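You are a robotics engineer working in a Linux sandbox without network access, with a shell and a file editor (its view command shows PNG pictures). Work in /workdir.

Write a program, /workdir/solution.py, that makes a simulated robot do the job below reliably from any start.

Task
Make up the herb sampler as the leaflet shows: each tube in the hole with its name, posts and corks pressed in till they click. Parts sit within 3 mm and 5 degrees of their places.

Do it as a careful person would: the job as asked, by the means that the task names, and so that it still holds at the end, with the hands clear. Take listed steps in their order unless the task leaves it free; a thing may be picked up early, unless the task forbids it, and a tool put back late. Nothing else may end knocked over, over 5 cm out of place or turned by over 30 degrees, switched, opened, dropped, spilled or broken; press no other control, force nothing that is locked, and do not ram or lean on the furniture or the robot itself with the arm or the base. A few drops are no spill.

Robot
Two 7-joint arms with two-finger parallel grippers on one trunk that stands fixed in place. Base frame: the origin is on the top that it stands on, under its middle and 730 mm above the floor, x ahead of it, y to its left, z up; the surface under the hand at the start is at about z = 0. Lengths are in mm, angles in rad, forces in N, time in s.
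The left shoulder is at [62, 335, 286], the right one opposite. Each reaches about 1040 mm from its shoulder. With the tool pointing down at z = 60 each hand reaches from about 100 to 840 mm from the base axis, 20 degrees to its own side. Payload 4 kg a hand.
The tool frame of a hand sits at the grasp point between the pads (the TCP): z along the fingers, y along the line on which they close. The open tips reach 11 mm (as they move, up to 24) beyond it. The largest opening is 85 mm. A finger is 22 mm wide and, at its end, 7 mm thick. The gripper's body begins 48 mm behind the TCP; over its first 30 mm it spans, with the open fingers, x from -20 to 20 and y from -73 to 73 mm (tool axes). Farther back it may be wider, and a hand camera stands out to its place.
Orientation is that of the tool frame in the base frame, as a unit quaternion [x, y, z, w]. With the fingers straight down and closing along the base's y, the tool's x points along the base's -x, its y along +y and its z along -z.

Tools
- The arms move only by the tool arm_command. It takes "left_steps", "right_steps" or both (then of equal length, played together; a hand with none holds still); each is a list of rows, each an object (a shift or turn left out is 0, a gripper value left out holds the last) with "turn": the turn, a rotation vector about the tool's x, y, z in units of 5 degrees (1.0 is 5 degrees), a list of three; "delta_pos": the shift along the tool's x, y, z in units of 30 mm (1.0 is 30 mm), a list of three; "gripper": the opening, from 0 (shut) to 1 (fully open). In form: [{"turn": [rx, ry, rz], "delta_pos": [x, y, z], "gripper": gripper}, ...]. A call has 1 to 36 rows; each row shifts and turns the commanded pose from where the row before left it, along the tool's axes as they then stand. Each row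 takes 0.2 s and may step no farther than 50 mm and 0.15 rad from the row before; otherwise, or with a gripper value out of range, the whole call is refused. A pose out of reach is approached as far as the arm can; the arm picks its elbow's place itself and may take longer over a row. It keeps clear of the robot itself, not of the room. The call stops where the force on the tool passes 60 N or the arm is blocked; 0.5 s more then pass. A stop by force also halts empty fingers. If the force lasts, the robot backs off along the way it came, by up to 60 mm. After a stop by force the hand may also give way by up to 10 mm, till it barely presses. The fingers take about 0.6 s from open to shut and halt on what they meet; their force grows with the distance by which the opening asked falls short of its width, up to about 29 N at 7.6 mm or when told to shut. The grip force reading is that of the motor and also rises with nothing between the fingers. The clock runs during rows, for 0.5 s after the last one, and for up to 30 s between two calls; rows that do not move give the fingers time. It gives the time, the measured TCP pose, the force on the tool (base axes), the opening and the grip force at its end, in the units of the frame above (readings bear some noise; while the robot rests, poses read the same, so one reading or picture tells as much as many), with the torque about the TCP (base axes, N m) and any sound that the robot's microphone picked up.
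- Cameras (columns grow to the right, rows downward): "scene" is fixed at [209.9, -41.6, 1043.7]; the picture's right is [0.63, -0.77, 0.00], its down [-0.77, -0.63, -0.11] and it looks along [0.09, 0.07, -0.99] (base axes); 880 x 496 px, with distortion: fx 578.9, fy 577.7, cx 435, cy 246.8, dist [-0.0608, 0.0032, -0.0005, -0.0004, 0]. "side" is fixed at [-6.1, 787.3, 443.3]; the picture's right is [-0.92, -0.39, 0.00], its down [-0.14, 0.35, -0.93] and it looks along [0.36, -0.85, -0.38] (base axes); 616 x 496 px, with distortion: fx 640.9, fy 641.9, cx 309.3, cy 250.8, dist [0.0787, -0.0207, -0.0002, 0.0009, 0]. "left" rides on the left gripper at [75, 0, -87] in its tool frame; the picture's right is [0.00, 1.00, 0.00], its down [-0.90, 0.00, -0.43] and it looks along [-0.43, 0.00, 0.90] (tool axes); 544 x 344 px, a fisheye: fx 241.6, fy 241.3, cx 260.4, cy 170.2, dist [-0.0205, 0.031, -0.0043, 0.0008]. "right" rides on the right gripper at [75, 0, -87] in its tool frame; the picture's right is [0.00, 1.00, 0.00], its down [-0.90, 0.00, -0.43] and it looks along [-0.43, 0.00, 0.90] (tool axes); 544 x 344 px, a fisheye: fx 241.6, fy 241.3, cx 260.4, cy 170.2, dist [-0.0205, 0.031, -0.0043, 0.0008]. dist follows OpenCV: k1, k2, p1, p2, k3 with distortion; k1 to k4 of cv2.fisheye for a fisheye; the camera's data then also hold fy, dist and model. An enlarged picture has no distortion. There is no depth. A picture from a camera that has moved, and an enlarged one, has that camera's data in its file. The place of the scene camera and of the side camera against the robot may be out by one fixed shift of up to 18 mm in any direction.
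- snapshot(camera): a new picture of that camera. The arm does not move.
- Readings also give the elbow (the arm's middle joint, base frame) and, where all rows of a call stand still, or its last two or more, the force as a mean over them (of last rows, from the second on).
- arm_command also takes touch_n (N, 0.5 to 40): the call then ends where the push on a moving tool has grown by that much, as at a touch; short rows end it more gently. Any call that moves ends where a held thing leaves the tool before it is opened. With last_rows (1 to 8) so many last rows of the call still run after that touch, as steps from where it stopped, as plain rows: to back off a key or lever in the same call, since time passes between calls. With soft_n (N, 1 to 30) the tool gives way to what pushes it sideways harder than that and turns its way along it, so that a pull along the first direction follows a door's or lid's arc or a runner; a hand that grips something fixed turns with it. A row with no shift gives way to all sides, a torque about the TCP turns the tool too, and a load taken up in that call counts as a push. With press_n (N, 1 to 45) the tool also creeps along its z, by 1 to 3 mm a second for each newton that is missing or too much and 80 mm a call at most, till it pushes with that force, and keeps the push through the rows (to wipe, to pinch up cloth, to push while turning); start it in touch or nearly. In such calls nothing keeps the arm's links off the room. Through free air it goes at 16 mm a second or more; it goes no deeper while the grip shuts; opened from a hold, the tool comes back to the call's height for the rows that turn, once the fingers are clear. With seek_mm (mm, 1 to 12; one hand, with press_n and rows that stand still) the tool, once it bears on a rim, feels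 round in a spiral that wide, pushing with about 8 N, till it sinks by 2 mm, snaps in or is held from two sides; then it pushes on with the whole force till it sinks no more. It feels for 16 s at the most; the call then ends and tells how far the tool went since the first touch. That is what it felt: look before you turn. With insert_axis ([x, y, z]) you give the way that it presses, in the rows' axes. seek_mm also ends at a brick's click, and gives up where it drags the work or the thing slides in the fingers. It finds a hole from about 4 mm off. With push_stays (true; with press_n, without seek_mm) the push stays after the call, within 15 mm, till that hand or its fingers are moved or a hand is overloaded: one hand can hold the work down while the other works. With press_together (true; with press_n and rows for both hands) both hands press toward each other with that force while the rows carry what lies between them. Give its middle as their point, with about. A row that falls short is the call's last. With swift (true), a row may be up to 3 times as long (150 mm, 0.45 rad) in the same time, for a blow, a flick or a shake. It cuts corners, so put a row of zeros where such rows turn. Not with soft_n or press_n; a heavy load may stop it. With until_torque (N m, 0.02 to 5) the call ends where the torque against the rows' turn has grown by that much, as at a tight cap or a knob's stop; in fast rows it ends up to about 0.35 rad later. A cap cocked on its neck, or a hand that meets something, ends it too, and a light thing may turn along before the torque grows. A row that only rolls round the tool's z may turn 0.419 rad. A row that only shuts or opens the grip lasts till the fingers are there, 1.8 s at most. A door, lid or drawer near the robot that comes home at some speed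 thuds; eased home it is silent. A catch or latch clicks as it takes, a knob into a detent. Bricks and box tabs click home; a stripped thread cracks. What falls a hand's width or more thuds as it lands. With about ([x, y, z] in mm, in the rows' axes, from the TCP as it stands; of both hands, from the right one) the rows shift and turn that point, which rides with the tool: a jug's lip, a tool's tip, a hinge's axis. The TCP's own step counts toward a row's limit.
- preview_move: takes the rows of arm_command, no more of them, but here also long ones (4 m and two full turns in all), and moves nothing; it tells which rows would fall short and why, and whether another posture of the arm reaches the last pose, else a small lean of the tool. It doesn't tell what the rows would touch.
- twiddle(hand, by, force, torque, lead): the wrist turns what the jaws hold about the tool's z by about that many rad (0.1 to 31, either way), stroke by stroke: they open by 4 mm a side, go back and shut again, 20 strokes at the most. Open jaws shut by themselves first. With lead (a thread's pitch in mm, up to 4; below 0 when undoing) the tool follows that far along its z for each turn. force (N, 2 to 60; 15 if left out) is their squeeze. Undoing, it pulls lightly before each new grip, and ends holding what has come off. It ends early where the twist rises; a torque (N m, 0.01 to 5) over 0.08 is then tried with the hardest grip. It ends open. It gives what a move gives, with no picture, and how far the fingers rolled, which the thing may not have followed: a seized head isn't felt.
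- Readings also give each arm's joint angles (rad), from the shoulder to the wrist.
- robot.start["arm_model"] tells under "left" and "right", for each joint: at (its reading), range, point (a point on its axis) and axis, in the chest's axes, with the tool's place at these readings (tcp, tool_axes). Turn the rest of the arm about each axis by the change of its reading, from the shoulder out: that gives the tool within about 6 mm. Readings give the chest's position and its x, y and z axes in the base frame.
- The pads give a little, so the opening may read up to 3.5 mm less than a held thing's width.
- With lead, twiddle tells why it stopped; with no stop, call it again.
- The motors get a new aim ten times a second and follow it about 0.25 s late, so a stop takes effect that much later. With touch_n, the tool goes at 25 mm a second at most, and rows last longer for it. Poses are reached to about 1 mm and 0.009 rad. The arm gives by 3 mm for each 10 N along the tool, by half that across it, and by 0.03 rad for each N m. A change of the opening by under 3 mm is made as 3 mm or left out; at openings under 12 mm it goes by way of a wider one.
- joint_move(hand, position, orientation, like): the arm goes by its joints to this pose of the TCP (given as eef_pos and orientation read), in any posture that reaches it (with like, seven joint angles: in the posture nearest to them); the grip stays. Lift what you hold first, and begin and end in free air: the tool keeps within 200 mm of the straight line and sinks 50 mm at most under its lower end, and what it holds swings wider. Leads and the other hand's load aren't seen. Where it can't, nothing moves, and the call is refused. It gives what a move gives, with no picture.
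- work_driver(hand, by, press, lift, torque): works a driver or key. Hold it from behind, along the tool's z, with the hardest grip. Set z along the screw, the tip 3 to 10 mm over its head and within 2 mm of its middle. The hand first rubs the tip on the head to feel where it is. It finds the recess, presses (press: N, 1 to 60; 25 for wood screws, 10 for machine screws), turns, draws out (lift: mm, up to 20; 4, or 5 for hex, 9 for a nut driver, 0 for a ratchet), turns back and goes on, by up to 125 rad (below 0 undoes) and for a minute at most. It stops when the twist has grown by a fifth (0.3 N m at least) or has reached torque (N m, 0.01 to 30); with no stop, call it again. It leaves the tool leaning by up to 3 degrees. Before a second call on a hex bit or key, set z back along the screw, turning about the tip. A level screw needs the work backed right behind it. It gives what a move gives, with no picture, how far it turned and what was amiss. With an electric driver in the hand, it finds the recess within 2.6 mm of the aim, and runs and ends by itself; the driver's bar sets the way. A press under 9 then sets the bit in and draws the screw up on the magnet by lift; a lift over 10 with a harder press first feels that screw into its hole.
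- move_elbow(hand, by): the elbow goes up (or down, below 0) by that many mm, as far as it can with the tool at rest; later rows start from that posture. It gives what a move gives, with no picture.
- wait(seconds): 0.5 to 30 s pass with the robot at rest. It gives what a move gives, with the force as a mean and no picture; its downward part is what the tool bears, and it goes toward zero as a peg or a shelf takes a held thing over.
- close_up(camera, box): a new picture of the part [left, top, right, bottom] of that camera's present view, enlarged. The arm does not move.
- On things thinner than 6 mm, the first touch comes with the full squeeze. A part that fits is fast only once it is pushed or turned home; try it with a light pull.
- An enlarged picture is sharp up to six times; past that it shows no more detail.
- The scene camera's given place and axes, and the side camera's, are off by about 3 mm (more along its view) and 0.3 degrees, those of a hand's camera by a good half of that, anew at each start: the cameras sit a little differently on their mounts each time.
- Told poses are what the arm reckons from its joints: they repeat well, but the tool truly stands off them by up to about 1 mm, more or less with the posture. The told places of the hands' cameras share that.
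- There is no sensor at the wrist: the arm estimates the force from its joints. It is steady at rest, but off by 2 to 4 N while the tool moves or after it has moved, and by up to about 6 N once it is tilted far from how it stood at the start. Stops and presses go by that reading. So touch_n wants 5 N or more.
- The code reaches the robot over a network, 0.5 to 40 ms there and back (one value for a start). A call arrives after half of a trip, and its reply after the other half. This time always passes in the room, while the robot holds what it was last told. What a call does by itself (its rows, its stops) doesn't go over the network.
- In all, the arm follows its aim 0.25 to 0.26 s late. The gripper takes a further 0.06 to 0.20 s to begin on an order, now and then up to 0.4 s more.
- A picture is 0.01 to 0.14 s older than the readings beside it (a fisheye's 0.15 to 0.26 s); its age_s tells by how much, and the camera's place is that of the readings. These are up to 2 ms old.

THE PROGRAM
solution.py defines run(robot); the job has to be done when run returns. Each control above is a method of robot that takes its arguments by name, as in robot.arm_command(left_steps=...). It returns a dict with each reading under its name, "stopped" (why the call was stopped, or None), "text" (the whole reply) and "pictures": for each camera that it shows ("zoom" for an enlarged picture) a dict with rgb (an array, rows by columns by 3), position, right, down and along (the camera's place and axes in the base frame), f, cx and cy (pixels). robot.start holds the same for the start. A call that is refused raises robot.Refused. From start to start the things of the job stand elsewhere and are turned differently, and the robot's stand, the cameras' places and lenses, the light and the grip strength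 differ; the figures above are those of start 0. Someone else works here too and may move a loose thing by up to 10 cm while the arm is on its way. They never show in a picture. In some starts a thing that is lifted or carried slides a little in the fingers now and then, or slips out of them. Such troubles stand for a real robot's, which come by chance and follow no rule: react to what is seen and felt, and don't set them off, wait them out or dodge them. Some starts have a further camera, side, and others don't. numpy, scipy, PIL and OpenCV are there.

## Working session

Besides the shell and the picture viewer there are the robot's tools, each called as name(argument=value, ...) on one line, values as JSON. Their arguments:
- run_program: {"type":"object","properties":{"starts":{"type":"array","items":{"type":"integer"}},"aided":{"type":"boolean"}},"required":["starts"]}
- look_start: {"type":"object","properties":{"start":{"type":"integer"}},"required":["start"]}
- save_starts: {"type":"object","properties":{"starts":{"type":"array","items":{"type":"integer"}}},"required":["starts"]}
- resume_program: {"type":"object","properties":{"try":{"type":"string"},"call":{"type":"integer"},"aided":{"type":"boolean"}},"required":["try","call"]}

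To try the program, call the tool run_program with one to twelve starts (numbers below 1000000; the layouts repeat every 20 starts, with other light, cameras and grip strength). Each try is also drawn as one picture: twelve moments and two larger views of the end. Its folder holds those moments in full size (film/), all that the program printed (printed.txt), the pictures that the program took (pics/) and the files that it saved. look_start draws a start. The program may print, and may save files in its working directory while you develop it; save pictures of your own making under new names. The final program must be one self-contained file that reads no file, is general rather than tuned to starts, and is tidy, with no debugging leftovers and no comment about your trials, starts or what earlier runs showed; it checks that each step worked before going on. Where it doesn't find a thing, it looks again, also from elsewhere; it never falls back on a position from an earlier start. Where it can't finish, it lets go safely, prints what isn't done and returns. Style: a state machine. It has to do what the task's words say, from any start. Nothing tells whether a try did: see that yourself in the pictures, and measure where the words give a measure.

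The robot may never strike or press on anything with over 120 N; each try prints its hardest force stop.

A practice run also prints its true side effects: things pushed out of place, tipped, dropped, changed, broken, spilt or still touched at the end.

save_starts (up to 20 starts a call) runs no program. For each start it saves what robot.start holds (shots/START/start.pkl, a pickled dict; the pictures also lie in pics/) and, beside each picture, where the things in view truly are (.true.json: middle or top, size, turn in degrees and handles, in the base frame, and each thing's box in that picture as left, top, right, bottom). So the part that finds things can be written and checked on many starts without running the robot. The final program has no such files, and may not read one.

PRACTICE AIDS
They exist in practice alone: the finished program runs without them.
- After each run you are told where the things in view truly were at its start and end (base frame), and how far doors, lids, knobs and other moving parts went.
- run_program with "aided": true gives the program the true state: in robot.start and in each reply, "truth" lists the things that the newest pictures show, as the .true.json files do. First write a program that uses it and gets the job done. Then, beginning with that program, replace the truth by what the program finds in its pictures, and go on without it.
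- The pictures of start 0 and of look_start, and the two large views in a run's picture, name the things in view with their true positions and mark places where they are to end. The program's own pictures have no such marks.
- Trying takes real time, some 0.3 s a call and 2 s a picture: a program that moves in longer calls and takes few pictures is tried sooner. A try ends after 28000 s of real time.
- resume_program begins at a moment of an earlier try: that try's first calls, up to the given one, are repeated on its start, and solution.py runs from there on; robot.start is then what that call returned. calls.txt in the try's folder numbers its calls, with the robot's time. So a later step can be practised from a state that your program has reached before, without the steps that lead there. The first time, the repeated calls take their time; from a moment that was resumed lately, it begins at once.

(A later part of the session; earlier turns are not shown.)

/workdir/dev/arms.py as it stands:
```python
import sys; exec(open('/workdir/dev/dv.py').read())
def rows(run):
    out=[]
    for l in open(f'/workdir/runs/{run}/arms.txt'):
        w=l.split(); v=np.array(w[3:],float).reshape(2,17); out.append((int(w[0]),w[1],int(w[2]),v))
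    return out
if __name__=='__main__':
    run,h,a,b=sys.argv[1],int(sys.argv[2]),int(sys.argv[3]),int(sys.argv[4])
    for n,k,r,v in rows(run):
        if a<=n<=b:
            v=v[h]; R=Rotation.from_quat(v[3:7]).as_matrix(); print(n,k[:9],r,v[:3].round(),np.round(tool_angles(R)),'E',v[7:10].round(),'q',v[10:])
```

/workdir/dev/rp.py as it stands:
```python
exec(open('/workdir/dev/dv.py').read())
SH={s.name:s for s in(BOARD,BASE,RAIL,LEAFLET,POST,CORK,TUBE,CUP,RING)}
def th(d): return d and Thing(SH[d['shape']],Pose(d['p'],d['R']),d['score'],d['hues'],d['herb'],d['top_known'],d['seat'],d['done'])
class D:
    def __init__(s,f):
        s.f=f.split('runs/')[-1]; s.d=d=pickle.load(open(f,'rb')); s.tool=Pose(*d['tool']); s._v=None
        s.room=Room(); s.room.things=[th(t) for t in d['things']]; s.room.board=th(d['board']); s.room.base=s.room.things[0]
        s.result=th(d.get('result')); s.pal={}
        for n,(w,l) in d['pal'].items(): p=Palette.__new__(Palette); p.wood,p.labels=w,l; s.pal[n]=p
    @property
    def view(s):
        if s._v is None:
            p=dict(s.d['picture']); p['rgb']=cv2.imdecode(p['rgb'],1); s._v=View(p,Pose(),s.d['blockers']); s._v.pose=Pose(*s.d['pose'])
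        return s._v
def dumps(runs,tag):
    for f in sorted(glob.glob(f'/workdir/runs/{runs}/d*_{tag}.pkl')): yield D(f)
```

```bash
cd /workdir && cat src/d_survey.py src/e_plan.py
```

```text
# ---------------------------------------------------------------- finding things

WORK_AREA = np.array([[90.0, -620.0], [620.0, 560.0]])
OVERVIEW_PIXEL = 0.5


def resting(shape, pitch, yaws=(0,), ground=BOARD_TOP):
    """A thing at x = y = 0 as it rests on the board, in several headings."""
    return [Thing(shape, Pose((ground + shape.height(pitch)) * UP, leaning(yaw, pitch)),
                  top_known=shape is not POST) for yaw in yaws]


TEMPLATES = {
    BASE: [resting(BASE, 0, np.arange(-180, 0, 2.5))],
    RAIL: [resting(RAIL, 0, np.arange(-180, 0, 2.5))],
    TUBE: [resting(TUBE, 0)],
    POST: [resting(POST, 90, np.arange(-180, 0, 7.5))],
    CORK: [resting(CORK, 0), resting(CORK, 180), resting(CORK, 90, range(0, 360, 15)),
           resting(CORK, 68, range(0, 360, 15))]}
FALLEN_TUBES = [resting(TUBE, 90, range(0, 360, 6))] + [
    resting(TUBE, pitch, range(0, 360, step), 22)
    for pitch, step in ((14, 30), (30, 15), (48, 10), (70, 8), (110, 8))]


def is_fallen(thing):
    return thing.shape is TUBE and thing.pose.axis[2] < 0.999


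def overview(robot, camera, lens):
    """Close-ups of a camera's whole view, joined into one picture that looks straight down."""
    (low, high), eye = WORK_AREA, lens.pose.p
    size = ((high - low) / OVERVIEW_PIXEL).astype(int)
    whole = View({'rgb': np.zeros((size[1], size[0], 3), np.uint8), 'position': eye, 'right': X,
                  'down': -Y, 'along': -UP, 'f': eye[2] / OVERVIEW_PIXEL,
                  'cx': (eye[0] - low[0]) / OVERVIEW_PIXEL,
                  'cy': (high[1] - eye[1]) / OVERVIEW_PIXEL})
    corners = np.array(list(itertools.product(*WORK_AREA.T, [0])))
    grid = np.array(list(itertools.product(*np.linspace(low, high, 80).T, [0])))
    grid, tile = grid[lens.covers(grid)], lens.size / 4
    for cell in np.unique(lens.project(grid) // tile, axis=0):
        box = np.clip([cell * tile - [4, 3], (cell + 1) * tile + [4, 3]], 0, lens.size)
        part = View(robot.close_up(camera=camera, box=box.astype(int).ravel().tolist())
                    ['pictures']['zoom'])
        shared = grid[part.covers(grid)]
        gain = np.median((lens.colours(shared) + 1) / (part.colours(shared) + 1))
        warp = cv2.getPerspectiveTransform(*(view.project(corners).astype(np.float32)
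                                             for view in (part, whole)))
        cv2.warpPerspective(cv2.convertScaleAbs(part.rgb, alpha=gain), warp, tuple(size),
                            whole.rgb, borderMode=cv2.BORDER_TRANSPARENT)
    return whole.picture


def tints(colours):
    """Colours without their brightness."""
    logs = np.log(colours + 4)
    return logs - logs.mean(-1, keepdims=True)


def hue(colours):
    r, g, b = np.median(colours, axis=0)
    return np.degrees(np.arctan2(np.sqrt(3) * (g - b), 2 * r - g - b))


class Palette:
    """How one camera sees the wood of the base and the labels of its holes."""

    def __init__(self, view, base):
        def patch(x, y):
            return view.colours(base.pose.world([(x + i, y + j, BASE.top)
                                                 for i in (-8, -4, 0, 4, 8) for j in (-2, 0, 2)]))
        self.wood = tints(np.median([patch(x, -LABEL_ROW) for x in TUBE_HOLES], axis=(0, 1)))
        self.labels = np.array([hue(patch(x, LABEL_ROW)) for x in TUBE_HOLES])

    def shows_herbs(self, view, tube):
        """Whether a fallen tube is seen from its side, and what is in it has another hue than
        wood, or a much fuller one."""
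        colours = tints(view.colours(tube.pose.world(TUBE.CORE)))
        fullness = colours @ self.wood / (self.wood @ self.wood)
        herbal = (fullness > 1.3) | (norm(colours - np.outer(fullness, self.wood)) > 0.1)
        return herbal.mean() > 0.5 and abs(unit(tube.pose.local(view.pose.p))[2]) < 0.94

    def judged(self, view, thing):
        """A tube with the colour of its band, or a part with a lower score if it isn't of wood."""
        if thing.shape is TUBE:
            eye = thing.pose.local(view.pose.p)
            off = wrap(hue(view.colours(thing.pose.world(TUBE.colour_spots(eye)))) - self.labels)
            side_on = min(norm(unit(eye)[:2]) / 0.3, 1) ** 4    # from above the band hardly shows
            return replace(thing, score=thing.score - 0.04 * is_fallen(thing),
                           hues=side_on * np.minimum(abs(off), 40) ** 2)
        if isinstance(thing.shape, Plate):
            return thing
        rim = thing.outline(view.pose.p, 3)[0]
        off = norm(tints(view.colours(0.7 * rim + 0.3 * thing.pose.p)) - self.wood)
        return replace(thing, score=thing.score - max(np.percentile(off, 75) - 0.2, 0))


def explained(view, thing, others):
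    """Whether a thing would lie in one of the others or behind it."""
    sight = thing.pose.p + np.outer(np.arange(0, 300, 1.5), unit(view.pose.p - thing.pose.p))
    *centres, radii = thing.balls().T
    return any(other.distance(sight).min() < 0 or
               (other.distance(np.transpose(centres)) < radii - 6).any()
               for other in others if norm(other.pose.p - sight).min() < other.shape.size + 60)


def candidates(view, room, templates, area, cell, count, plausible=None):
    """Things like the templates that may rest on the board or the table in an area."""
    found = []
    for group in templates:
        hits = filter(plausible, search(view, group, *area, cell, 0.3, 40 * count))
        for hit in itertools.islice(hits, count):
            ray = hit.pose.p - view.pose.p
            lower = hit.at(hit.pose.moved(-BOARD_TOP * ray / ray[2]))
            guesses = ([hit] if room.inside(hit.pose.p) > -3 else []) + (
                [lower] if room.inside(lower.pose.p) < -5 else [])
            found += [settled(view, guess, 1.3 * cell) for guess in guesses]
    return found


def settled(view, thing, slack):
    """Fit a resting thing that may be off by about slack mm. A tube that has fallen may lean
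    on something, at any slant and height."""
    turn = min(4, 120 / thing.shape.size)
    ways = freedoms([slack * X, slack * Y, 0.4 * UP], [turn * UP])
    if is_fallen(thing):
        ways = slack * freedoms([X, Y, 3 * unit(thing.pose.p - view.pose.p)],
                                1.5 * thing.pose.R.T[:2])
        thing = fit([view], thing, ways, 3.5 * slack)
        ways, slack = 0.5 * ways, 0.5 * slack
    return fit([view], thing, ways, 2.2 * slack)


def best_of(things):
    return max(things, key=lambda thing: thing.score, default=None)


def sure_of(thing, least, name):
    if not thing or thing.score < least:
        raise Trouble(f'the {name} is not in sight')
    return thing


def same_way_up(pose, earlier):
    """Both ends of a post look alike: keep the one that was its top."""
    return pose if pose.axis @ earlier.axis > 0 else pose @ Pose(R=leaning(0, 180))


def steadied(believed, seen, grip, eye):
    """A held part's pose without what a picture tells poorly: slight turns, and a change of
    depth that would mean that it has moved sideways in the fingers rather than down."""
    turn = rotation_vector(seen.R @ believed.R.T)
    turn *= turn @ turn / (turn @ turn + np.radians(1) ** 2)
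    shift, sight = seen.world(believed.local(grip)) - grip, unit(grip - eye)
    weighted = sight * [32, 32, 1]
    shift -= sight * np.clip(weighted @ shift / (weighted @ sight + 1), -2.5, 2.5)
    return Pose(grip + shift, rotation(turn)) @ Pose(-grip) @ believed


def around(point, reach):
    return point[:2] + [[-reach], [reach]]


def find_board(lens, whole):
    """The board, with its height as the camera makes it out."""
    templates = [Thing(BOARD, Pose(BOARD.top * UP, leaning(yaw))) for yaw in range(50, 131, 2)]
    hits = search(lens, templates, *around(WORK_AREA.mean(0), 300), 4, 0.3, 3)
    board = best_of(fit([lens], hit, freedoms([8 * X, 8 * Y, 15 * UP], [UP]), 20) for hit in hits)
    for reach in (8, 3) if board else ():
        board = fit([whole], board, freedoms(np.diag([0.4, 0.4, 1]) * reach, [0.3 * UP]), reach)
    return board


def find_leaflet(view, board):
    """The leaflet, which stands leaning back behind the board."""
    templates = [Thing(LEAFLET, Pose(132 * UP, leaning(yaw, -62) @ leaning(90)))
                 for yaw in range(-16, 17, 2)]
    hits = search(view, templates, *(board.pose.p[:2] + [[170, -260], [350, 260]]), 5, 0.1, 12)
    return best_of(fit([view], hit.at(hit.pose.moved(back * X)), freedoms([6 * X, 6 * Y], [2 * UP]),
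                       14) for hit in hits for back in (-14, 0, 14, 28))


def balls_of(things):
    return np.vstack([NO_BALLS] + [thing.balls() for thing in things])


def rack_seen(view, room, reach, others=(), change=Pose()):
    """The base as a picture shows it and the rail on it, if the rack stands about where it did
    before a change. Other things may hide a part of it."""
    parts = [thing.at(change @ thing.pose) for thing in room.rack()]
    ways = freedoms([0.5 * reach * X, 0.5 * reach * Y, 0.4 * UP], [0.2 * reach * UP])
    plates = [part for part in parts if part.shape in (BASE, RAIL)]
    fits = [fit([view], plate, ways, reach,
                balls_of([part for part in parts[1:] if part is not plate] + list(others)))
            for plate in plates]
    scores = np.array([seen.score for seen in fits])
    weights = (scores >= min(scores.max(), 0.5)) * (scores + 0.01)
    offsets = [(*(seen.pose.p - plate.pose.p)[:2], wrap(azimuth(seen.pose.R[:, 0]) -
                                                        azimuth(plate.pose.R[:, 0])))
               for seen, plate in zip(fits, plates)]
    x, y, turn = np.average(offsets, axis=0, weights=weights)
    return Thing(BASE, parts[0].pose.moved([x, y, 0], np.radians(turn) * UP), scores.max())


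def find_rack(view, room, reach):
    """The base, wherever within reach mm the rack now stands."""
    top = ([rail for rail in room.all(RAIL) if rail.done] + [room.base])[0].pose
    shape = BASE if top is room.base.pose else RAIL
    templates = [Thing(shape, top.moved(-top.p * [1, 1, 0], np.radians(turn) * UP))
                 for turn in np.arange(-reach / 3, reach / 3, 2.5)]
    changes = [hit.pose @ top.inverse()
               for hit in search(view, templates, *around(top.p, reach), 2.5, 0.25, 4)]
    return best_of(rack_seen(view, room, 5, change=change) for change in [Pose()] + changes)


# ---------------------------------------------------------------- planning grasps

@dataclass
class Handling:
    """How a kind of part is gripped and put in."""
    width: float        # between the pads
    depth: float        # how far the fingertips go past the point that is gripped
    points: tuple       # the points along the part that may be gripped, the best first
    most_tilt: float    # of the tool, when it puts the part into its seat
    pitches: tuple      # how it may be put down on the way: upright or lying
    sink: float         # how far it goes into its seat
    slack: float        # how far short of its seat it may stop and still be in
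    push: float         # N, on the way in
    outlook: tuple      # how far above and beside its seat it waits while the camera aims


HANDLING = {POST: Handling(18, 8, (6, 14, -4, -14), 56, (90, -90), 11, 4, 10, (75, 0)),
            RAIL: Handling(42, 4, (0, 21, -21, 42, -42), 20, (), 11, 2.8, 8, (40, 75)),
            TUBE: Handling(25, 12, (38, 47), 56, (0, 90, -90), 71.5, 4, 8, (95, 0)),
            CORK: Handling(28, 6, (5.3,), 20, (0, 90, -90), 12.5, 6, 8, (45, 0))}
TILTS = (0, 15, -15, 30, -30, 38, -38, 45, -45, 52)
WIDE_GAP = 14.0
# Ways to find room for the fingers: how much wider than the part they open, how high their tips
# stay over the ground (the last clears a ring or the board's edge), their least gap, the cost.
FINGER_ROOM = ((WIDE_GAP, 2, 1.5, 0), (7, 2, 1.5, 2), (WIDE_GAP, 10.7, 0, 4))
HOVER = 60.0
DETOUR_COST = {None: 0, 0: 7, 90: 14, -90: 14}


@dataclass
class Grasp:
    cost: float
    arm: Arm
    thing: Thing
    tool: Pose
    load: Thing
    opening: float

    def back(self, distance):
        return self.tool @ Pose(-distance * UP)


@dataclass
class Placing:
    cost: float
    target: Pose
    seat: int


def grip_on(thing, yaw, tilt, along, lift=2.0):
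    """The tool pose that grips a thing at a point along it, and the thing as it is then held."""
    shape, handling, axes = thing.shape, HANDLING[thing.shape], tool_axes(yaw, tilt)
    pitch = np.degrees(np.arctan2(thing.pose.axis @ heading(yaw), thing.pose.axis[2]))
    part = Pose(thing.pose.p, leaning(yaw, pitch if thing.top_known else pitch % 180))
    depth = 0.5 if shape is POST and abs(pitch) > 135 else handling.depth   # to lay it down flat
    tips = part.world(along * (X if shape is RAIL else UP)) + depth * axes[:, 2]
    ground = part.p[2] - shape.height(pitch)
    tips[2] = max(tips[2], ground + lift + 11 * abs(np.sin(np.radians(tilt))))
    tool = Pose(tips - fingertip(handling.width) * axes[:, 2], axes)
    return tool, replace(thing, pose=tool.inverse() @ part, former=thing.former + (thing.pose,))


def tilt_cost(tilt):
    return 0.6 * (tilt / 45) ** 2 + 1.0 * (tilt < -20)


class Planner:
    """Chooses grasps, and the places where they bring a part."""

    def __init__(self, room):
        self.room = room

    def best_grasp(self, things):
        """The grasp that brings one of the things into its seat, or nearer to that."""
        options = [(grasp.cost + DETOUR_COST[pitch], pitch, grasp)
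                   for arm, thing in itertools.product(self.room.arms, things)
                   for grasp in self.grasps(arm, thing)
                   for pitch in self.ends(grasp.load, thing)]
        best, found = None, 0
        for cost, pitch, grasp in sorted(options, key=lambda option: option[0]):
            if found == 8 or best and cost >= best.cost:
                break
            placing = self.placing(grasp.arm, grasp.load, pitch, grasp.thing)
            if placing:
                found += 1
                if not best or cost + placing.cost < best.cost:
                    best = replace(grasp, cost=cost + placing.cost)
        return best

    def clearing(self, things):
        """The grasp that takes away the nearest cork that may be in the way of the things."""
        gaps = {cork: min(thing.distance(cork.pose.p) for thing in things)
                for cork in self.room.all(CORK) if cork.seat is None and cork not in things}
        grasps = (self.best_grasp([cork]) for cork in sorted(gaps, key=gaps.get) if gaps[cork] < 70)
        return next(filter(None, grasps), None)

    def best_placing(self, arm, aside):
        """Where to bring the part that an arm holds; aside rules out its seats."""
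        for pitch in self.ends(arm.load):
            placing = not (aside and pitch is None) and self.placing(arm, arm.load, pitch)
            if placing:
                return placing
        return None

    def grasps(self, arm, thing):
        """For each way of holding a thing, the handiest grasp that is clear."""
        handling = HANDLING[thing.shape]
        lengthwise = thing.pose.R[:, 0] if thing.shape is RAIL else thing.pose.axis
        sides = ([range(0, 360, 15)] if abs(lengthwise[2]) > 0.97 else
                 [[azimuth(lengthwise)], [azimuth(lengthwise) + 180]])
        ways = itertools.product(sides, (0,) if thing.shape is RAIL else TILTS,
                                 enumerate(handling.points))
        for yaws, tilt, (rank, along) in ways:
            guess = 0 if thing.top_known else 3 * (heading(yaws[0]) @ thing.pose.axis < 0)
            for gap, lift, least_gap, extra in FINGER_ROOM[:2 if tilt else 3]:
                tools, loads = zip(*(grip_on(thing, yaw, tilt, along, lift) for yaw in yaws))
                costs = arm.costs(tools, handling.width + gap, [thing], HOVER, 0, least_gap)
                costs += extra + guess + 0.3 * rank + tilt_cost(tilt) + 0.15 * arm.effort(tools)
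                k = np.argmin(costs)
                if np.isfinite(costs[k]):
                    yield Grasp(costs[k], arm, thing, tools[k], loads[k], handling.width + gap)
                    break

    def ends(self, load, thing=None):
        """How a held part can be put down: in a seat (None), or elsewhere at some pitch."""
        handling = HANDLING[load.shape]

        def tilt(pitch):
            return abs(tool_angles(leaning(0, pitch) @ load.pose.R.T)[1])
        seats = [None] if self.seats(load, thing) and tilt(0) < handling.most_tilt else []
        return seats + [pitch for pitch in handling.pitches if tilt(pitch) < 58]

    def seats(self, load, thing):
        return [number for number in self.room.free_seats(load.shape, thing)
                if load.shape is not TUBE or number == load.herb]

    def placing(self, arm, load, pitch, thing=None):
        """The handiest way to put a load into a seat, or down elsewhere at a pitch."""
        shape, opening = load.shape, HANDLING[load.shape].width + WIDE_GAP
        if pitch is None:
            options = [Placing(0, self.room.seat(shape, number) @ Pose(R=leaning(yaw)), number)
                       for number in self.seats(load, thing)
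                       for yaw in range(0, 360, 180 if shape is RAIL else 15)]
            onward = 0
        else:
            options, onward = self.spare_places(load, pitch, thing)
        if not options:
            return None
        tools = [option.target @ load.pose.inverse() for option in options]
        costs = (arm.costs(tools, opening, [thing], lowest=-3) + onward +
                 tilt_cost(tool_angles(tools[0].R)[1]) + 0.1 * arm.effort(tools))
        k = np.argmin(costs)
        return replace(options[k], cost=costs[k]) if np.isfinite(costs[k]) else None

    def spare_places(self, load, pitch, thing):
        """Ways to put a part down, and how handy it is to take it up from there. To put it
        down as it has lain before would get it nowhere."""
        shape, handling = load.shape, HANDLING[load.shape]
        options = [Placing(cost, Pose(spot + shape.height(pitch) * UP, leaning(yaw, pitch)), None)
                   for spot, cost in self.free_spots(shape, thing) for yaw in range(0, 360, 30)]
        costs = []
        for turn, tilt in ((0, 45), (180, -45)) if options and pitch else ():
            tools, loads = zip(*(grip_on(load.at(option.target), azimuth(option.target.axis) + turn,
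                                         tilt, handling.points[0]) for option in options))
            for arm in self.room.arms:
                seating = self.placing(arm, loads[0], None, thing)
                costs.append(arm.costs(tools, handling.width + WIDE_GAP, [thing], HOVER) +
                             tilt_cost(tilt) + (min(seating.cost, 8) if seating else 8))
        repeats = [sum(norm(pose.p - option.target.p) < 60 and
                       abs(pose.axis @ option.target.axis) > 0.7 for pose in load.former)
                   for option in options]
        return options, (np.min(costs or [0], axis=0).clip(0, 25) + 8 * np.array(repeats) +
                         [option.cost for option in options])

    def free_spots(self, shape, thing):
        """Places with room around them, and their costs: on the board and roomy is best."""
        room = self.room
        spots = room.board.pose.world(list(itertools.product(
            range(-460, 341, 10), range(-170, 121, 10), [0])))
        inside = room.inside(spots)
        spots[:, 2] = BOARD_TOP * (inside > 0)
        balls = np.c_[spots + 10 * UP, np.full(len(spots), shape.size)][:, None]
        gaps = np.minimum(room.clearance(balls, [thing]), abs(inside) - shape.size + 15)
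        costs = 3 * ramp(1 - gaps / 40) + (inside < 0) + norm(spots - room.base.pose.p) / 400
        free, chosen = gaps > 12, []
        while free.any() and len(chosen) < 20:
            k = np.argmin(np.where(free, costs, np.inf))
            chosen.append((spots[k], costs[k]))
            free &= norm(spots - spots[k]) > 55
        return chosen
```

```bash
cd /workdir && cat src/c_arm.py
```

```text
# ---------------------------------------------------------------- arms

FULL_OPENING = 85.0
ROW_SHIFT, ROW_TURN, MOST_ROWS = 45.0, 0.14, 36
HIGH_UP, LINK_RADIUS, ELBOW_RADIUS = 330.0, 80.0, 72.0


class Dropped(Trouble):
    """The held part has left the fingers."""

    def __init__(self, thing):
        super().__init__(f'a {thing.shape.name} slipped out of the fingers')
        self.thing = thing


def tool_axes(yaw, tilt=0.0):
    """The tool with its camera toward the heading yaw + 180 and its wrist leaning toward yaw."""
    return leaning(yaw, tilt) @ np.diag([-1.0, 1.0, -1.0])


def tool_angles(R):
    yaw = azimuth(R[:, 1]) - 90
    return yaw, np.degrees(np.arctan2(-R[:, 2] @ heading(yaw), -R[2, 2]))


def fingertip(opening):
    """How far the fingertips reach beyond the TCP."""
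    return np.sqrt(57.15 ** 2 - (opening / 2 - 5.9) ** 2) - 32.85


def hand_balls(opening):
    """Fingers, body, camera and wrist as balls (x, y, z, radius) in the tool's axes."""
    y, tip = opening / 2, fingertip(opening)
    side = [(x, y + 3.5, tip - back, 3.5) for x in (-8.5, 0, 8.5) for back in (2.5, 9, 16, 23, 30)]
    for sign in (-1, 1):
        side += [(11 * sign, y + 8, tip - 45, 9), (5 * sign, y + 23, tip - 52, 11),
                 (11 * sign, y / 2 + 10, tip / 2 - 61, 9)]
    side += [(0, y / 2 + 42, tip / 2 - 64, 15), (0, 55, -80, 17), (0, 20, -72, 24),
             (48, 24, -175, 33)]
    middle = [(81, 0, -100, 27), (55, 0, -125, 20)] + [(0, 0, -z, 48) for z in range(112, 320, 33)]
    return np.vstack([side, np.array(side) * [1, -1, 1, 1], middle])


def carried(balls, places, axes):
    """The balls for each of many tool poses."""
    centres = places[:, None] + balls[:, :3] @ axes.transpose(0, 2, 1)
    return np.dstack([centres, np.tile(balls[:, 3], (len(places), 1))])


def stacked(poses):
    return np.array([pose.p for pose in poses]), np.array([pose.R for pose in poses])


def in_steps(poses, step=ROW_SHIFT):
    """The way on from the first pose through the others, in steps that one row can take."""
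    path = []
    for here, there in zip(poses, poses[1:]):
        turn, shift = rotation_vector(there.R @ here.R.T), there.p - here.p
        count = max(1, int(np.ceil(max(norm(shift) / step, norm(turn) / ROW_TURN))))
        path += [here.moved(k / count * shift, k / count * turn) for k in range(1, count + 1)]
    return path


def plumb_line(start, end):
    """The poses after one pose on the way up or down to another."""
    count = int(np.ceil((norm(end.p - start.p) - 1) / 40))
    return [Pose(p, end.R) for p in np.linspace(start.p, end.p, count + 1)[1:]]


class Chain:
    """The joints of one arm."""
    UPPER, FORE, WRIST = 420.8, 314.4, 309.5

    def __init__(self, model, chest):
        self.model, self.chest, self.limits = model, chest, np.array(model['range'])
        points, axes, tool = self.forward(np.zeros(7))
        self.signs = np.sign(axes[:, 1:].sum(1))
        self.shoulder = np.r_[points[0, :2], points[1, 2]]
        self.stretched = tool.R

    def forward(self, joints):
        """A point on each joint's axis, these axes, and the tool's pose."""
        model, moved, points, axes = self.model, Pose(self.chest), [], []
        for angle, point, axis in zip(joints - model['at'], model['point'], model['axis']):
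            points.append(moved.world(point))
            axes.append(moved.R @ axis)
            moved = moved @ Pose(point, rotation(angle * unit(axis))) @ Pose(-np.array(point))
        tool = moved @ Pose(model['tcp'], np.array(model['tool_axes']).T)
        return np.array(points), np.array(axes), tool

    def elbows_along(self, joints, poses):
        """Where the elbow goes while the joints follow tool poses with the least motion."""
        points, axes, tool = self.forward(joints)
        elbows = []
        for pose in poses:
            slopes = np.c_[np.cross(axes, tool.p - points), axes].T
            gap = np.r_[pose.p - tool.p, rotation_vector(pose.R @ tool.R.T)]
            joints = joints + np.linalg.pinv(slopes) @ gap
            points, axes, tool = self.forward(joints)
            elbows.append(points[3])
        return np.array(elbows)

    def postures(self, places, axes):
        """For each tool pose the joint angles with the elbow at its highest, and that elbow."""
        wrists = places - self.WRIST * axes[:, :, 2]
        span, chord = norm(wrists - self.shoulder)[:, None], unit(wrists - self.shoulder)
        hinge = unit(np.cross(UP, chord))
        along = np.clip((span ** 2 + self.UPPER ** 2 - self.FORE ** 2) / (2 * span * self.UPPER),
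                        -1, 1)
        upper = along * chord + np.sqrt(1 - along ** 2) * np.cross(chord, hinge)
        elbows = self.shoulder + self.UPPER * upper
        fore = unit(wrists - elbows)
        first, second = (np.stack([np.cross(hinge, z), hinge, z], -1) for z in (upper, fore))
        shoulder = self.euler(first, (upper * chord)[:, :2].sum(1))
        bend = np.arccos(np.clip((upper * fore).sum(1), -1, 1))
        wrist = self.euler(second.swapaxes(1, 2) @ axes @ self.stretched.T, 1)
        return np.c_[shoulder, bend, wrist] * self.signs, elbows

    @staticmethod
    def euler(M, sense):
        """Turns about z, y and z again that make up M, the middle one of the given sense."""
        sign = np.where(sense < 0, -1, 1)
        return np.stack([np.arctan2(sign * M[..., 1, 2], sign * M[..., 0, 2]),
                         sign * np.arccos(np.clip(M[..., 2, 2], -1, 1)),
                         np.arctan2(sign * M[..., 2, 1], -sign * M[..., 2, 0])], -1)

    def leeway(self, joints):
        """How far postures are from the joints' ends and from the arm's dead points."""
        ends = np.minimum(joints - self.limits[:, 0], self.limits[:, 1] - joints).min(1)
        return np.min([ends, abs(joints[:, 3]) - 0.4, abs(joints[:, 5]) - 0.2], axis=0)

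    def link_balls(self, elbows, places, axes):
        """The upper arm and the forearm as balls, for each of many tool poses."""
        share, wrists = np.linspace(0, 1, 5)[:, None, None], places - self.WRIST * axes[:, :, 2]
        centres = np.vstack([elbows + 0.6 * share[1:] * (self.shoulder - elbows),
                             elbows + share * (wrists - elbows)]).swapaxes(0, 1)
        return np.dstack([centres, np.full(centres.shape[:2], LINK_RADIUS)])


class Room:
    """Where everything is, and what the arms have to keep clear of."""
    FAR_WALL, RIGHT_WALL = 410.0, 680.0     # from the board's middle
    MAST = np.array([(-0.19 * z, 0, z, 35 if z < 750 else 90) for z in range(50, 850, 90)])

    def __init__(self):
        self.things, self.arms, self.board, self.base = [], [], None, None
        self.clicked = False

    def all(self, shape):
        return [thing for thing in self.things if thing.shape is shape]

    def rivals(self, shape):
        """The things in whose place a part of a shape can't be."""
        return [thing for thing in self.things if (shape, thing.shape) != (TUBE, CUP)]

    def rack(self):
        return [self.base] + [thing for thing in self.things if thing.seat is not None]

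    def move_rack(self, pose):
        level = Pose([*pose.p[:2], self.base.pose.p[2]], leaning(azimuth(pose.R[:, 0])))
        for thing in self.rack()[1:]:
            thing.pose = level @ self.base.pose.inverse() @ thing.pose
        self.base.pose = level

    def seat(self, shape, number):
        """Where a part is to end."""
        x, z = SEATS[shape][number]
        return self.base.pose @ Pose([x, 0, z])

    def free_seats(self, shape, but=None):
        taken = {thing.seat for thing in self.all(shape) if thing is not but}
        numbers = [number for number in range(len(SEATS[shape])) if number not in taken]
        if shape is CORK:
            return [tube.seat for tube in self.all(TUBE) if tube.done and tube.seat in numbers]
        return numbers

    def inside(self, points):
        """How far points lie within the board's edges, seen from above."""
        return (BOARD.half - abs(self.board.pose.local(points)))[..., :2].min(-1)

    def clearance(self, balls, skip=()):
        """The least gap between each set of balls and the loose things, 40 mm at most."""
        centres, radii = balls[..., :3], balls[..., 3]
        gaps = np.full(radii.shape, 40.0)
        for thing in self.things:
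            if thing not in skip:
                near = norm(centres - thing.pose.p) - radii < thing.shape.size + 40
                gaps[near] = np.minimum(gaps[near], thing.distance(centres[near]) - radii[near])
        return gaps.min(-1)

    def fixed_clearance(self, balls, arm):
        """The same for the table, the board, the walls, the mast and the other arm."""
        centres = balls[..., :3]
        gaps = centres[..., 2]
        if self.board:
            x, y, _ = np.moveaxis(self.board.pose.local(centres), -1, 0)
            gaps = np.min([gaps, self.board.distance(centres), x + self.RIGHT_WALL,
                           y + self.FAR_WALL], axis=0)
        for ball in np.vstack([self.MAST] + [a.bulk for a in self.arms if a is not arm]):
            gaps = np.minimum(gaps, norm(centres - ball[:3]) - ball[3])
        return (gaps - balls[..., 3]).min(-1)


class Arm:
    """One arm with its gripper and camera."""

    def __init__(self, robot, name, room):
        self.robot, self.name, self.room = robot, name, room
        self.chain = Chain(robot.start['arm_model'][name], robot.start['chest position'])
        self.load = None        # the held part, its pose in the tool's axes
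        self.load_width = 0.0
        self.shunned = []       # tool poses that did not work
        self.read(robot.start)
        self.stay()
        self.lens = robot.start['pictures'][name]
        self.lens_pose = self.pose
        self.mount_error = Pose()
        self.rest = np.array([380, np.copysign(460, self.chain.shoulder[1]), 300])

    def read(self, reply):
        def value(key):
            return np.array(reply[f'{self.name}_{key}'], float)
        self.pose = Pose(value('eef_pos'), Rotation.from_quat(value('orientation')).as_matrix())
        self.joints, self.elbow = value('joint angles'), value('elbow')
        self.opening = float(value('gripper_width'))
        self.room.clicked |= any(text.startswith('heard') and ('snap' in text or 'click' in text)
                                 for text in reply.get('text', '').splitlines())

    def balls(self, pose=None):
        return carried(hand_balls(self.opening), *stacked([pose or self.pose]))[0]

    def stay(self):
        """Note the room that the arm takes up while the other one works."""
        spine = self.pose.world([(0, 0, -z) for z in (30, 130, 220, Chain.WRIST)])
        self.bulk = np.vstack([np.c_[spine, [95, 115, 80, 70]],
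                               self.chain.link_balls(self.elbow[None], *stacked([self.pose]))[0]])

    # -- moving

    def check(self, reply):
        """Take in the reply to a move; tells why the move was stopped, if it was."""
        self.read(reply)
        stopped = reply['stopped'] or ''
        if self.load and ('left the tool' in stopped or self.opening < self.load_width - 5):
            lost, self.load = self.load, None
            raise Dropped(lost.at(self.pose @ lost.pose))
        if 'passed its limit' in stopped or 'blocked' in stopped:
            raise Trouble(f'the {self.name} arm ran into something')
        return stopped

    def command(self, rows, **options):
        return self.check(self.robot.arm_command(**{f'{self.name}_steps': rows}, **options))

    def rows(self, path):
        return [{'delta_pos': (here.local(there.p) / 30).tolist(),
                 'turn': (np.degrees(rotation_vector(here.R.T @ there.R)) / 5).tolist()}
                for here, there in zip([self.pose] + path, path)]

    def elbow_fits(self, elbows):
        return self.room.fixed_clearance(np.c_[elbows, [ELBOW_RADIUS] * len(elbows)][:, None],
                                         self) > 0

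    def checked_rows(self, poses, step):
        """The rows through poses, unless they lead down and bring the elbow to a wall."""
        path = in_steps([self.pose, *poses], step)
        if path[-1].p[2] < self.pose.p[2] - 5 and not self.elbow_fits(
                self.chain.elbows_along(self.joints, path)).all():
            self.shunned.append(path[-1])
            raise Trouble(f'there is no room for the {self.name} elbow')
        return self.rows(path)

    def move(self, *poses, opening=None):
        """Straight from pose to pose, through free air."""
        rows = self.checked_rows(poses, ROW_SHIFT)
        if opening is not None:
            rows[0]['gripper'] = opening / FULL_OPENING
        for first in range(0, len(rows), MOST_ROWS):
            stopped = self.command(rows[first:first + MOST_ROWS])
            if stopped:
                raise Trouble(f'the {self.name} arm stopped: {stopped}')
        if self.pose.apart(poses[-1])[0] > 3:
            self.command(self.rows(in_steps([self.pose, poses[-1]]))[:MOST_ROWS])

    def rise(self, height):
        self.move(self.pose.moved(height * UP))

    def feel(self, goal, force, step):
        """Slowly toward a pose; tells whether the tool met something on the way."""
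        step = max(step, norm(goal.p - self.pose.p) / (MOST_ROWS - 1))
        return bool(self.command(self.checked_rows([goal], step), touch_n=force))

    def push(self, goal, force):
        """Down to a pose and on against what is there, till the push has grown to a force.
        Returns how far above the pose the tool ends."""
        self.feel(goal.moved(-(3 + 0.45 * force) * UP), force, 1.4)
        return self.pose.p[2] - goal.p[2]

    def grip(self, opening):
        self.command([{'gripper': opening / FULL_OPENING}])

    def posture_at(self, pose):
        return self.chain.postures(*stacked([pose]))[0][0]

    def swing(self, goal):
        """To a pose by the joints, into the posture that the plans count on."""
        try:
            self.check(self.robot.joint_move(
                hand=self.name, position=goal.p.tolist(), like=self.posture_at(goal).tolist(),
                orientation=Rotation.from_matrix(goal.R).as_quat().tolist()))
        except self.robot.Refused:
            return False
        return True

    def follow(self, path, opening=None):
        """Along closely spaced poses. Left to itself the elbow drifts aside, so the arm stops
        to raise it again. Tells whether it got to the end."""
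        while path:
            places, axes = stacked([self.pose] + path)
            tops = self.chain.postures(places, axes)[1]
            if norm(tops[0] - self.elbow) > 50:
                by = tops[0, 2] - self.elbow[2] + 40
                self.check(self.robot.move_elbow(hand=self.name, by=by))
            elbows = self.chain.elbows_along(self.joints, path)
            fits = self.elbow_fits(elbows)
            if not fits[0]:
                return False
            count = max(1, np.argmin(np.r_[fits & (norm(elbows - tops[1:]) < 100), False]))
            self.move(*path[:count], opening=opening)
            path = path[count:]
        return True

    def glide(self, goal, opening):
        """Up or down, level over whatever is in the way, and down; tells whether it got there."""
        for across in itertools.islice(self.paths(goal, max(opening or 0, self.opening)), 4):
            if self.can_follow(across + [goal]):
                if (self.follow(plumb_line(self.pose, across[0])) and
                        self.follow(across[1:], opening)):
                    self.follow(plumb_line(across[-1], goal))
                break
        return self.is_at(goal)

    def travel(self, goal, opening=None):
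        if not (self.glide(goal, opening) or self.detour(goal) and self.glide(goal, opening)):
            self.shunned.append(goal)
            raise Trouble(f'the {self.name} arm did not get to {goal.p.round()}')

    def park(self):
        """Out of the way of the other arm and of the scene camera."""
        if abs(self.posture_at(self.pose) - self.joints).max() > 1.8:
            self.detour(self.pick_yaw(self.rest))
        if norm(self.pose.p - self.rest) > 40:
            self.travel(self.pick_yaw(self.rest))
        self.stay()

    def is_at(self, goal):
        gap, angle = self.pose.apart(goal)
        return gap < 5 and angle < 3

    def can_follow(self, path):
        rows = self.rows(in_steps([self.pose] + path))
        try:
            reply = self.robot.preview_move(**{f'{self.name}_steps': rows[:MOST_ROWS]})
        except self.robot.Refused:
            return False
        return 'would fall short' not in reply['text']

    def detour(self, goal):
        """High up, then by the joints to above the goal; tells whether it got there."""
        start, above = (Pose([*pose.p[:2], max(pose.p[2], HIGH_UP)], pose.R)
                        for pose in (self.pose, goal))
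        self.move(start)
        if self.swing(above):
            return True
        self.move(Pose(start.p, tool_axes(tool_angles(start.R)[0])))
        upright = Pose(above.p, tool_axes(tool_angles(goal.R)[0]))
        return self.swing(upright) or self.swing(self.pick_yaw(self.rest)) and self.swing(upright)

    # -- planning

    def paths(self, goal, opening):
        """Clear level ways to above a pose, those that dip below the hand last."""
        (yaw, tilt), (end_yaw, end_tilt) = tool_angles(self.pose.R), tool_angles(goal.R)
        short = wrap(end_yaw - yaw)
        level = max(self.pose.p[2], goal.p[2])
        heights = np.r_[level:max(level, HIGH_UP) + 1:25, level - 40:goal.p[2]:-40]
        for height, (turn, upright) in itertools.product(
                heights, ((short, False), (short, True), (short - np.copysign(360, short), True))):
            first = np.r_[self.pose.p[:2], height, yaw, tilt]
            last = np.r_[goal.p[:2], height, yaw + turn, end_tilt]
            stops = [first] + [np.r_[end[:4], 0] for end in (first, last) if upright] + [last]
            steps = [first]
            for a, b in zip(stops, stops[1:]):
                count = 1 + int(max(norm(b[:3] - a[:3]) / 42, norm(b[3:] - a[3:]) / 7.5))
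                steps += list(np.linspace(a, b, count + 1)[1:])
            across = [Pose(step[:3], tool_axes(*step[3:])) for step in steps]
            if self.is_clear(across, goal, opening):
                yield across

    def is_clear(self, across, goal, opening):
        up, down = plumb_line(self.pose, across[0]), plumb_line(across[-1], goal)
        between = [Pose((a.p + b.p) / 2, a.R) for a, b in zip(across, across[1:])]
        places, axes = stacked(up + across + down)
        joints, elbows = self.chain.postures(places, axes)
        joints[:, 6] = np.unwrap(np.r_[self.joints[6], joints[:, 6]])[1:]
        leeway, lean = self.chain.leeway(joints), joints[:, 1] * self.chain.signs[1]
        if (leeway.min() < min(leeway[0] - 0.02, 0.03) or leeway[-1] < 0 or
                lean.min() < min(lean[len(up)], lean[-1], 0) - 0.25):
            return False
        hand = hand_balls(opening)
        links = self.chain.link_balls(elbows, places, axes)
        balls = np.hstack([carried(hand, places, axes), links])
        if min(self.room.clearance(balls).min(), self.room.fixed_clearance(balls, self).min()) < 0:
            return False
        balls = carried(np.vstack([hand, self.load.balls()]) if self.load else hand,
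                        *stacked(across + between))
        return min(self.room.clearance(balls).min(),
                   self.room.fixed_clearance(balls, self).min()) > 14

    def costs(self, poses, opening, skip=(), back=None, lowest=0, least_gap=1.5):
        """How awkward each tool pose is, infinite where it can't be taken. The hand comes in
        along its fingers from a distance back, or else from above."""
        places, axes = stacked(poses)
        entries = places + (50 * UP if back is None else -back * axes[:, :, 2])
        stages = places, entries, entries * [1, 1, 0] + self.rest * UP
        joints, elbows = zip(*(self.chain.postures(stage, axes) for stage in stages))
        leeway = np.minimum(*map(self.chain.leeway, joints[:2]))
        ok = (leeway > 0.1) & (np.ptp([posture[:, 6] for posture in joints], axis=0) < 2)
        costs = np.full(len(poses), np.inf)
        if ok.any():
            links = np.hstack([self.chain.link_balls(elbow, stage, axes)[ok]
                               for elbow, stage in zip(elbows, stages)])
            *hand, overhead = (carried(hand_balls(opening), stage[ok], axes[ok])
                               for stage in (0.6 * places + 0.4 * entries, *stages))
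            gap = self.room.clearance(np.hstack(hand + [links]), skip)
            berth = self.room.fixed_clearance(np.hstack([links, overhead]), self)
            free = (gap > least_gap) & (berth > 20)
            free &= self.room.fixed_clearance(np.hstack(hand), self) > lowest
            costs[ok] = np.where(free, 3 * ramp(1 - gap / 12) + 10 * ramp(1 - berth / 90), np.inf)
        for pose in self.shunned:
            costs += 10 * (norm(places - pose.p) < 120) * (axes[:, :, 2] @ pose.axis > 0.93)
        across = -np.sign(self.rest[1]) * (places[:, 1] - 0.6 * Chain.WRIST * axes[:, 1, 2])
        backward = np.maximum(0.25 - joints[0][:, 1] * self.chain.signs[1], 0)
        return costs + 15 * ramp(0.5 - leeway) + 1.2 * ramp(across / 100) + 4 * backward

    def effort(self, poses):
        """How far the joints have to go to each pose."""
        return norm(self.chain.postures(*stacked(poses))[0] - self.joints)

    def pick_yaw(self, place):
        """The handiest upright tool pose at a place."""
        poses = [Pose(place, tool_axes(yaw)) for yaw in range(0, 360, 15)]
        return poses[np.argmin(self.costs(poses, self.opening) + 0.2 * self.effort(poses))]

    # -- looking

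    def look(self, things=(), margin=10.0):
        """An enlarged picture of things and of margin mm around them, or else the whole view."""
        self.read(self.robot.wait(seconds=0.5))
        lens = View(self.lens, self.pose @ self.lens_pose.inverse())
        if len(things):
            points = np.vstack([thing.outline(lens.pose.p, 5)[0] for thing in things])
            picture = enlarged(self.robot, self.name, lens, points, margin)
        else:
            picture = self.robot.snapshot(camera=self.name)['pictures'][self.name]
        balls = self.balls()
        return View(picture, self.pose @ self.mount_error @ self.pose.inverse(),
                    balls[norm(balls[:, :3] - lens.pose.p) > 45])
```

```bash
cd /workdir && cat dev/debug.py dev/inject.py /tmp/t12.py; ls runs | tail -5
```

```text
# ======== development only
import time as _time, traceback as _tb, pickle as _pk
import builtins as _b
def print(*a):
    with open('log.txt','a') as f: _b.print(*a,file=f)
    if a and isinstance(a[0],str) and not a[0].startswith((' ','END')) and not a[0][0].isdigit(): _b.print(_N[0],' '.join(map(str,a))[:90])
np.set_printoptions(precision=2,suppress=True,linewidth=200)
def _d(t):
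    if t is None: return 'None'
    a=t.pose.axis; return '%s %s tilt %.1f az %.0f sc %.2f'%(t.shape.name,t.pose.p.round(1),np.degrees(np.arccos(np.clip(a[2],-1,1))),azimuth(a if isinstance(t.shape,Turned) else t.pose.R[:,0]),t.score)
def _p(p): return '%s (%.0f,%.0f)'%(p.p.round(1),*tool_angles(p.R))
_N=[0]; _T=[0.]; _K=[0]
class _Spy:
    def __init__(s,r): s._r=r; s.start=r.start; s.Refused=r.Refused
    def __getattr__(s,n):
        f=getattr(s._r,n)
        def g(**k):
            _N[0]+=1
            try: r=f(**k)
            except s._r.Refused as e: print('      refused',n,str(e)[:150]); raise
            _T[0]=r.get('t',_T[0])
            if n in('joint_move',): print('      ',n)
            if r.get('stopped') and 'as much as was asked' not in r['stopped']: print('      STOP',r['stopped'][:200])
            for l in r.get('text','').splitlines():
                if n not in('preview_move','snapshot','close_up') and not l.startswith(('t:','stopped','left_','right_','chest','left joints','right joints','hardest press','stops so far')) and not(n=='move_elbow' and 'out of reach' in l) and not l.startswith(('zzz',)): print('      ',l[:90])
            if 'left_elbow' in r:
                with open('arms.txt','a') as fh: _b.print(_N[0],n,len(k.get('left_steps',k.get('right_steps',[]))),*[x for h in('left','right') for q in('_eef_pos','_orientation','_elbow','_joint angles') for x in r[h+q]],file=fh)
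            if 'touch_n' in k: print('       F',r['left_ft_force' if 'left_steps' in k else 'right_ft_force'])
            return r
        return g
def _shot(view,things,tag):
    im=np.ascontiguousarray(view.rgb[:,:,::-1]).copy()
    for t in things:
        P,T,w=t.outline(view.pose.p,max(1.5,t.shape.size/30)); ok=view.shows(P)
        for u in view.project(P[ok]): cv2.circle(im,(int(u[0]*16),int(u[1]*16)),14,(255,0,0),-1,cv2.LINE_AA,4)
    _K[0]+=1; cv2.putText(im,'%d %s %s'%(_N[0],tag,' '.join('%.2f'%t.score for t in things[:3])),(4,18),0,.6,(0,255,0),2)
    cv2.imwrite('v%03d_%s.jpg'%(_K[0],tag),im)
def _ser(t): return t and dict(shape=t.shape.name,p=t.pose.p,R=t.pose.R,score=t.score,hues=t.hues,herb=t.herb,top_known=t.top_known,seat=t.seat,done=t.done)
def _dump(job,view,tag,**k):
    pal={n:(p.wood,p.labels) for n,p in job.palettes.items()}
    pic=dict(view.picture); pic['rgb']=cv2.imencode('.png',view.rgb)[1]
    _pk.dump(dict(picture=pic,pose=(view.pose.p,view.pose.R),blockers=view.blockers,things=[_ser(t) for t in job.room.things],board=_ser(job.room.board),pal=pal,arm=job.arm.name,tool=(job.arm.pose.p,job.arm.pose.R),call=_N[0],**k),open('d%03d_%s.pkl'%(_K[0],tag),'wb'))
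def _wrap(cls,name,after=None,before=None):
    f=getattr(cls,name)
    def g(self,*a,**k):
        if before: before(self,*a,**k)
        r=f(self,*a,**k)
        if after: after(self,r,*a,**k)
        return r
    g.__name__=name; setattr(cls,name,g)
for _n in 'set_up survey calibrate choose search approach grasp carry set_down insert press inspect recover finish'.split():
    if hasattr(Job,_n): _wrap(Job,_n,before=lambda s,n=_n:print('%d t%.0f c%.0f %s'%(_N[0],_T[0],_time.process_time(),n.upper())))
_V=[None]
_wrap(Arm,'look',after=lambda s,r,*a,**k:_V.__setitem__(0,r))
_wrap(Job,'take_stock',after=lambda s,r,v,*a:([print('   ',_d(t),np.sqrt(t.hues).round() if t.shape is TUBE else '') for t in s.room.things if t.shape in SEATS and t.seat is None],_shot(v,[t for t in s.room.things],'stock'),_dump(s,v,'stock',args=a)))
_wrap(Job,'calibrate',after=lambda s,r:print('    fix',s.scene_fix.p,[a.mount_error.p for a in s.room.arms],_d(s.room.base),_d(s.room.board)))
_wrap(Planner,'best_grasp',after=lambda s,r,*a:print('    plan',r and '%.1f %s %s open %.0f %s herb %s'%(r.cost,r.arm.name,_p(r.tool),r.opening,_d(r.thing),r.thing.herb)))
_wrap(Planner,'best_placing',after=lambda s,r,a,*_:print('    placing',r and '%.1f seat %s %s'%(r.cost,r.seat,_p(r.target@a.load.pose.inverse()))))
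_wrap(Job,'recognise',after=lambda s,r,v,t:(print('    seen',_d(r),'moved',(r.pose.p-t.pose.p).round(1),np.sqrt(r.hues).round() if r.shape is TUBE else ''),_shot(v,[r],'seen'),_dump(s,v,'seen',index=s.room.things.index(t),result=_ser(r))))
_L=[None]
_wrap(Job,'measure_load',before=lambda s:_L.__setitem__(0,s.arm.load),after=lambda s,r:(print('    load w%.1f'%s.arm.opening,(s.arm.load.pose.p-_L[0].pose.p).round(2),np.degrees(rotation_vector(s.arm.load.pose.R@_L[0].pose.R.T)).round(1),'sc %.2f'%s.arm.load.score,'KEPT' if s.arm.load is _L[0] else ''),_shot(_V[0],[s.held()],'load'),_dump(s,_V[0],'load',before=_ser(_L[0]),result=_ser(s.arm.load))))
_rs=rack_seen
def rack_seen(view,room,reach,others=(),change=Pose()):
    r=_rs(view,room,reach,others,change)
    if others: print('    rack',(r.pose.p-room.base.pose.p).round(2),'%.2f deg sc %.2f'%(r.pose.apart(room.base.pose)[1],r.score)); _shot(view,[r],'rack')
    return r
_fit=fit; _F=[None]
def fit(*a,**k): _F[0]=_fit(*a,**k); return _F[0]
_wrap(Job,'tube_mouth',after=lambda s,r,n:(print('    mouth',(r-s.room.seat(TUBE,n).world(TUBE.top*UP)).round(2),'sc %.2f'%_F[0].score),_shot(_V[0],[_F[0]],'mouth'),_dump(s,_V[0],'mouth',result=_ser(_F[0]),held=_ser(s.held()))))
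_B=[None]
_wrap(Arm,'feel',before=lambda s,g,*a:_B.__setitem__(0,s.pose.p-g.p),after=lambda s,r,g,f,st:print('    feel %dN from %s to %s %s'%(f,_B[0].round(2),(s.pose.p-g.p).round(2),'TOUCH' if r else '')))
def _seat(s,r,sh,n):
    if not _F[0]: return
    t=next((t for t in s.room.all(sh) if t.seat==n),None)
    print('    seat',n,sh.name,t and ('%.2f'%t.score,t.done,t.herb,(t.pose.p-s.room.seat(sh,n).p).round(1))); _shot(_V[0],[t or _F[0]],'seat'); _dump(s,_V[0],'seat',result=_ser(t),shape=sh.name,number=n)
_wrap(Job,'check_seat',before=lambda s,*a:_F.__setitem__(0,None),after=_seat)
MOST_TROUBLES=7
def run(robot):
    try: Job(_Spy(robot)).run()
    except Exception as e: print(' '+_tb.format_exc()); print('CRASH',repr(e)[:100])
    print('END calls',_N[0],'t',_T[0])

# ---- fault injection
_RNG=[None]; _TODO={}; _ARM=[None]
_carry=Job.carry
def carry(s):
    if _RNG[0] is None:
        _RNG[0]=np.random.default_rng(int(s.robot.start['pictures']['scene']['rgb'].sum()))
        _TODO.update({sh:int(_RNG[0].integers(0,n)) for sh,n in INJECT})
    sh=s.arm.load.shape
    if sh in _TODO:
        _TODO[sh]-=1
        if _TODO[sh]==-1: _ARM[0]=_RNG[0].uniform(.05,1)
    return _carry(s)
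Job.carry=carry
_follow=Arm.follow
def follow(s,path,opening=None):
    if _ARM[0] is not None and s.load and len(path)>2:
        k=max(1,int(_ARM[0]*len(path))); _ARM[0]=None
        rows=s.rows(in_steps([s.pose]+path))[:36]; k=max(0,min(k,len(rows))-4); rows[k]['gripper']=(s.opening+12)/85; lost,s.load=s.load,None
        s.command(rows[:k+5]); print('INJECT drop',lost.shape.name,(s.pose@lost.pose).p.round()); s.grip(0)
        raise Dropped(lost.at(s.pose@lost.pose))
    return _follow(s,path,opening)
Arm.follow=follow
MOST_TROUBLES=14
exec(open('/workdir/dev/rp.py').read())
from types import SimpleNamespace as NS
def job_of(d):
    j=Job.__new__(Job); j.room=d.room; j.palettes=d.pal; j.doubts=[]; j.lenience=0; j.arm=NS(name=d.d['arm']); return j
ims=[]
for f in '54/d026 54/d033 54/d058 54/d065 54/d089 59/d053 59/d061 59/d110'.split():
    d=D(f'/workdir/runs/035_start{f}_stock.pkl'); room=d.room; v=d.view; cam,area,_=d.d['args']; j=job_of(d)
    room.things=[t for t in room.things if t.shape is not TUBE or t.seat is not None]; n=len(room.things)
    t0=time.process_time(); j.take_stock(v,cam,area); c=[t for t in room.things[n:] if t.shape is TUBE]
    print(f,cam,'%.1fs'%(time.process_time()-t0))
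    for t in c: print('    ',desc(t),np.argmin(t.hues))
    if c: ims.append(cv2.putText(cv2.resize(overlay(v,c[::-1],2,crop=95,step=3),(380,380)),f,(4,20),0,.7,(0,255,0),2))
ims=(ims+[0*ims[0]]*12)[:8]
cv2.imwrite('/workdir/pics/a.png',np.vstack([np.hstack(ims[k:k+4]) for k in(0,4)]))
036_start305
036_start306
036_start307
036_start309
036_start310
```

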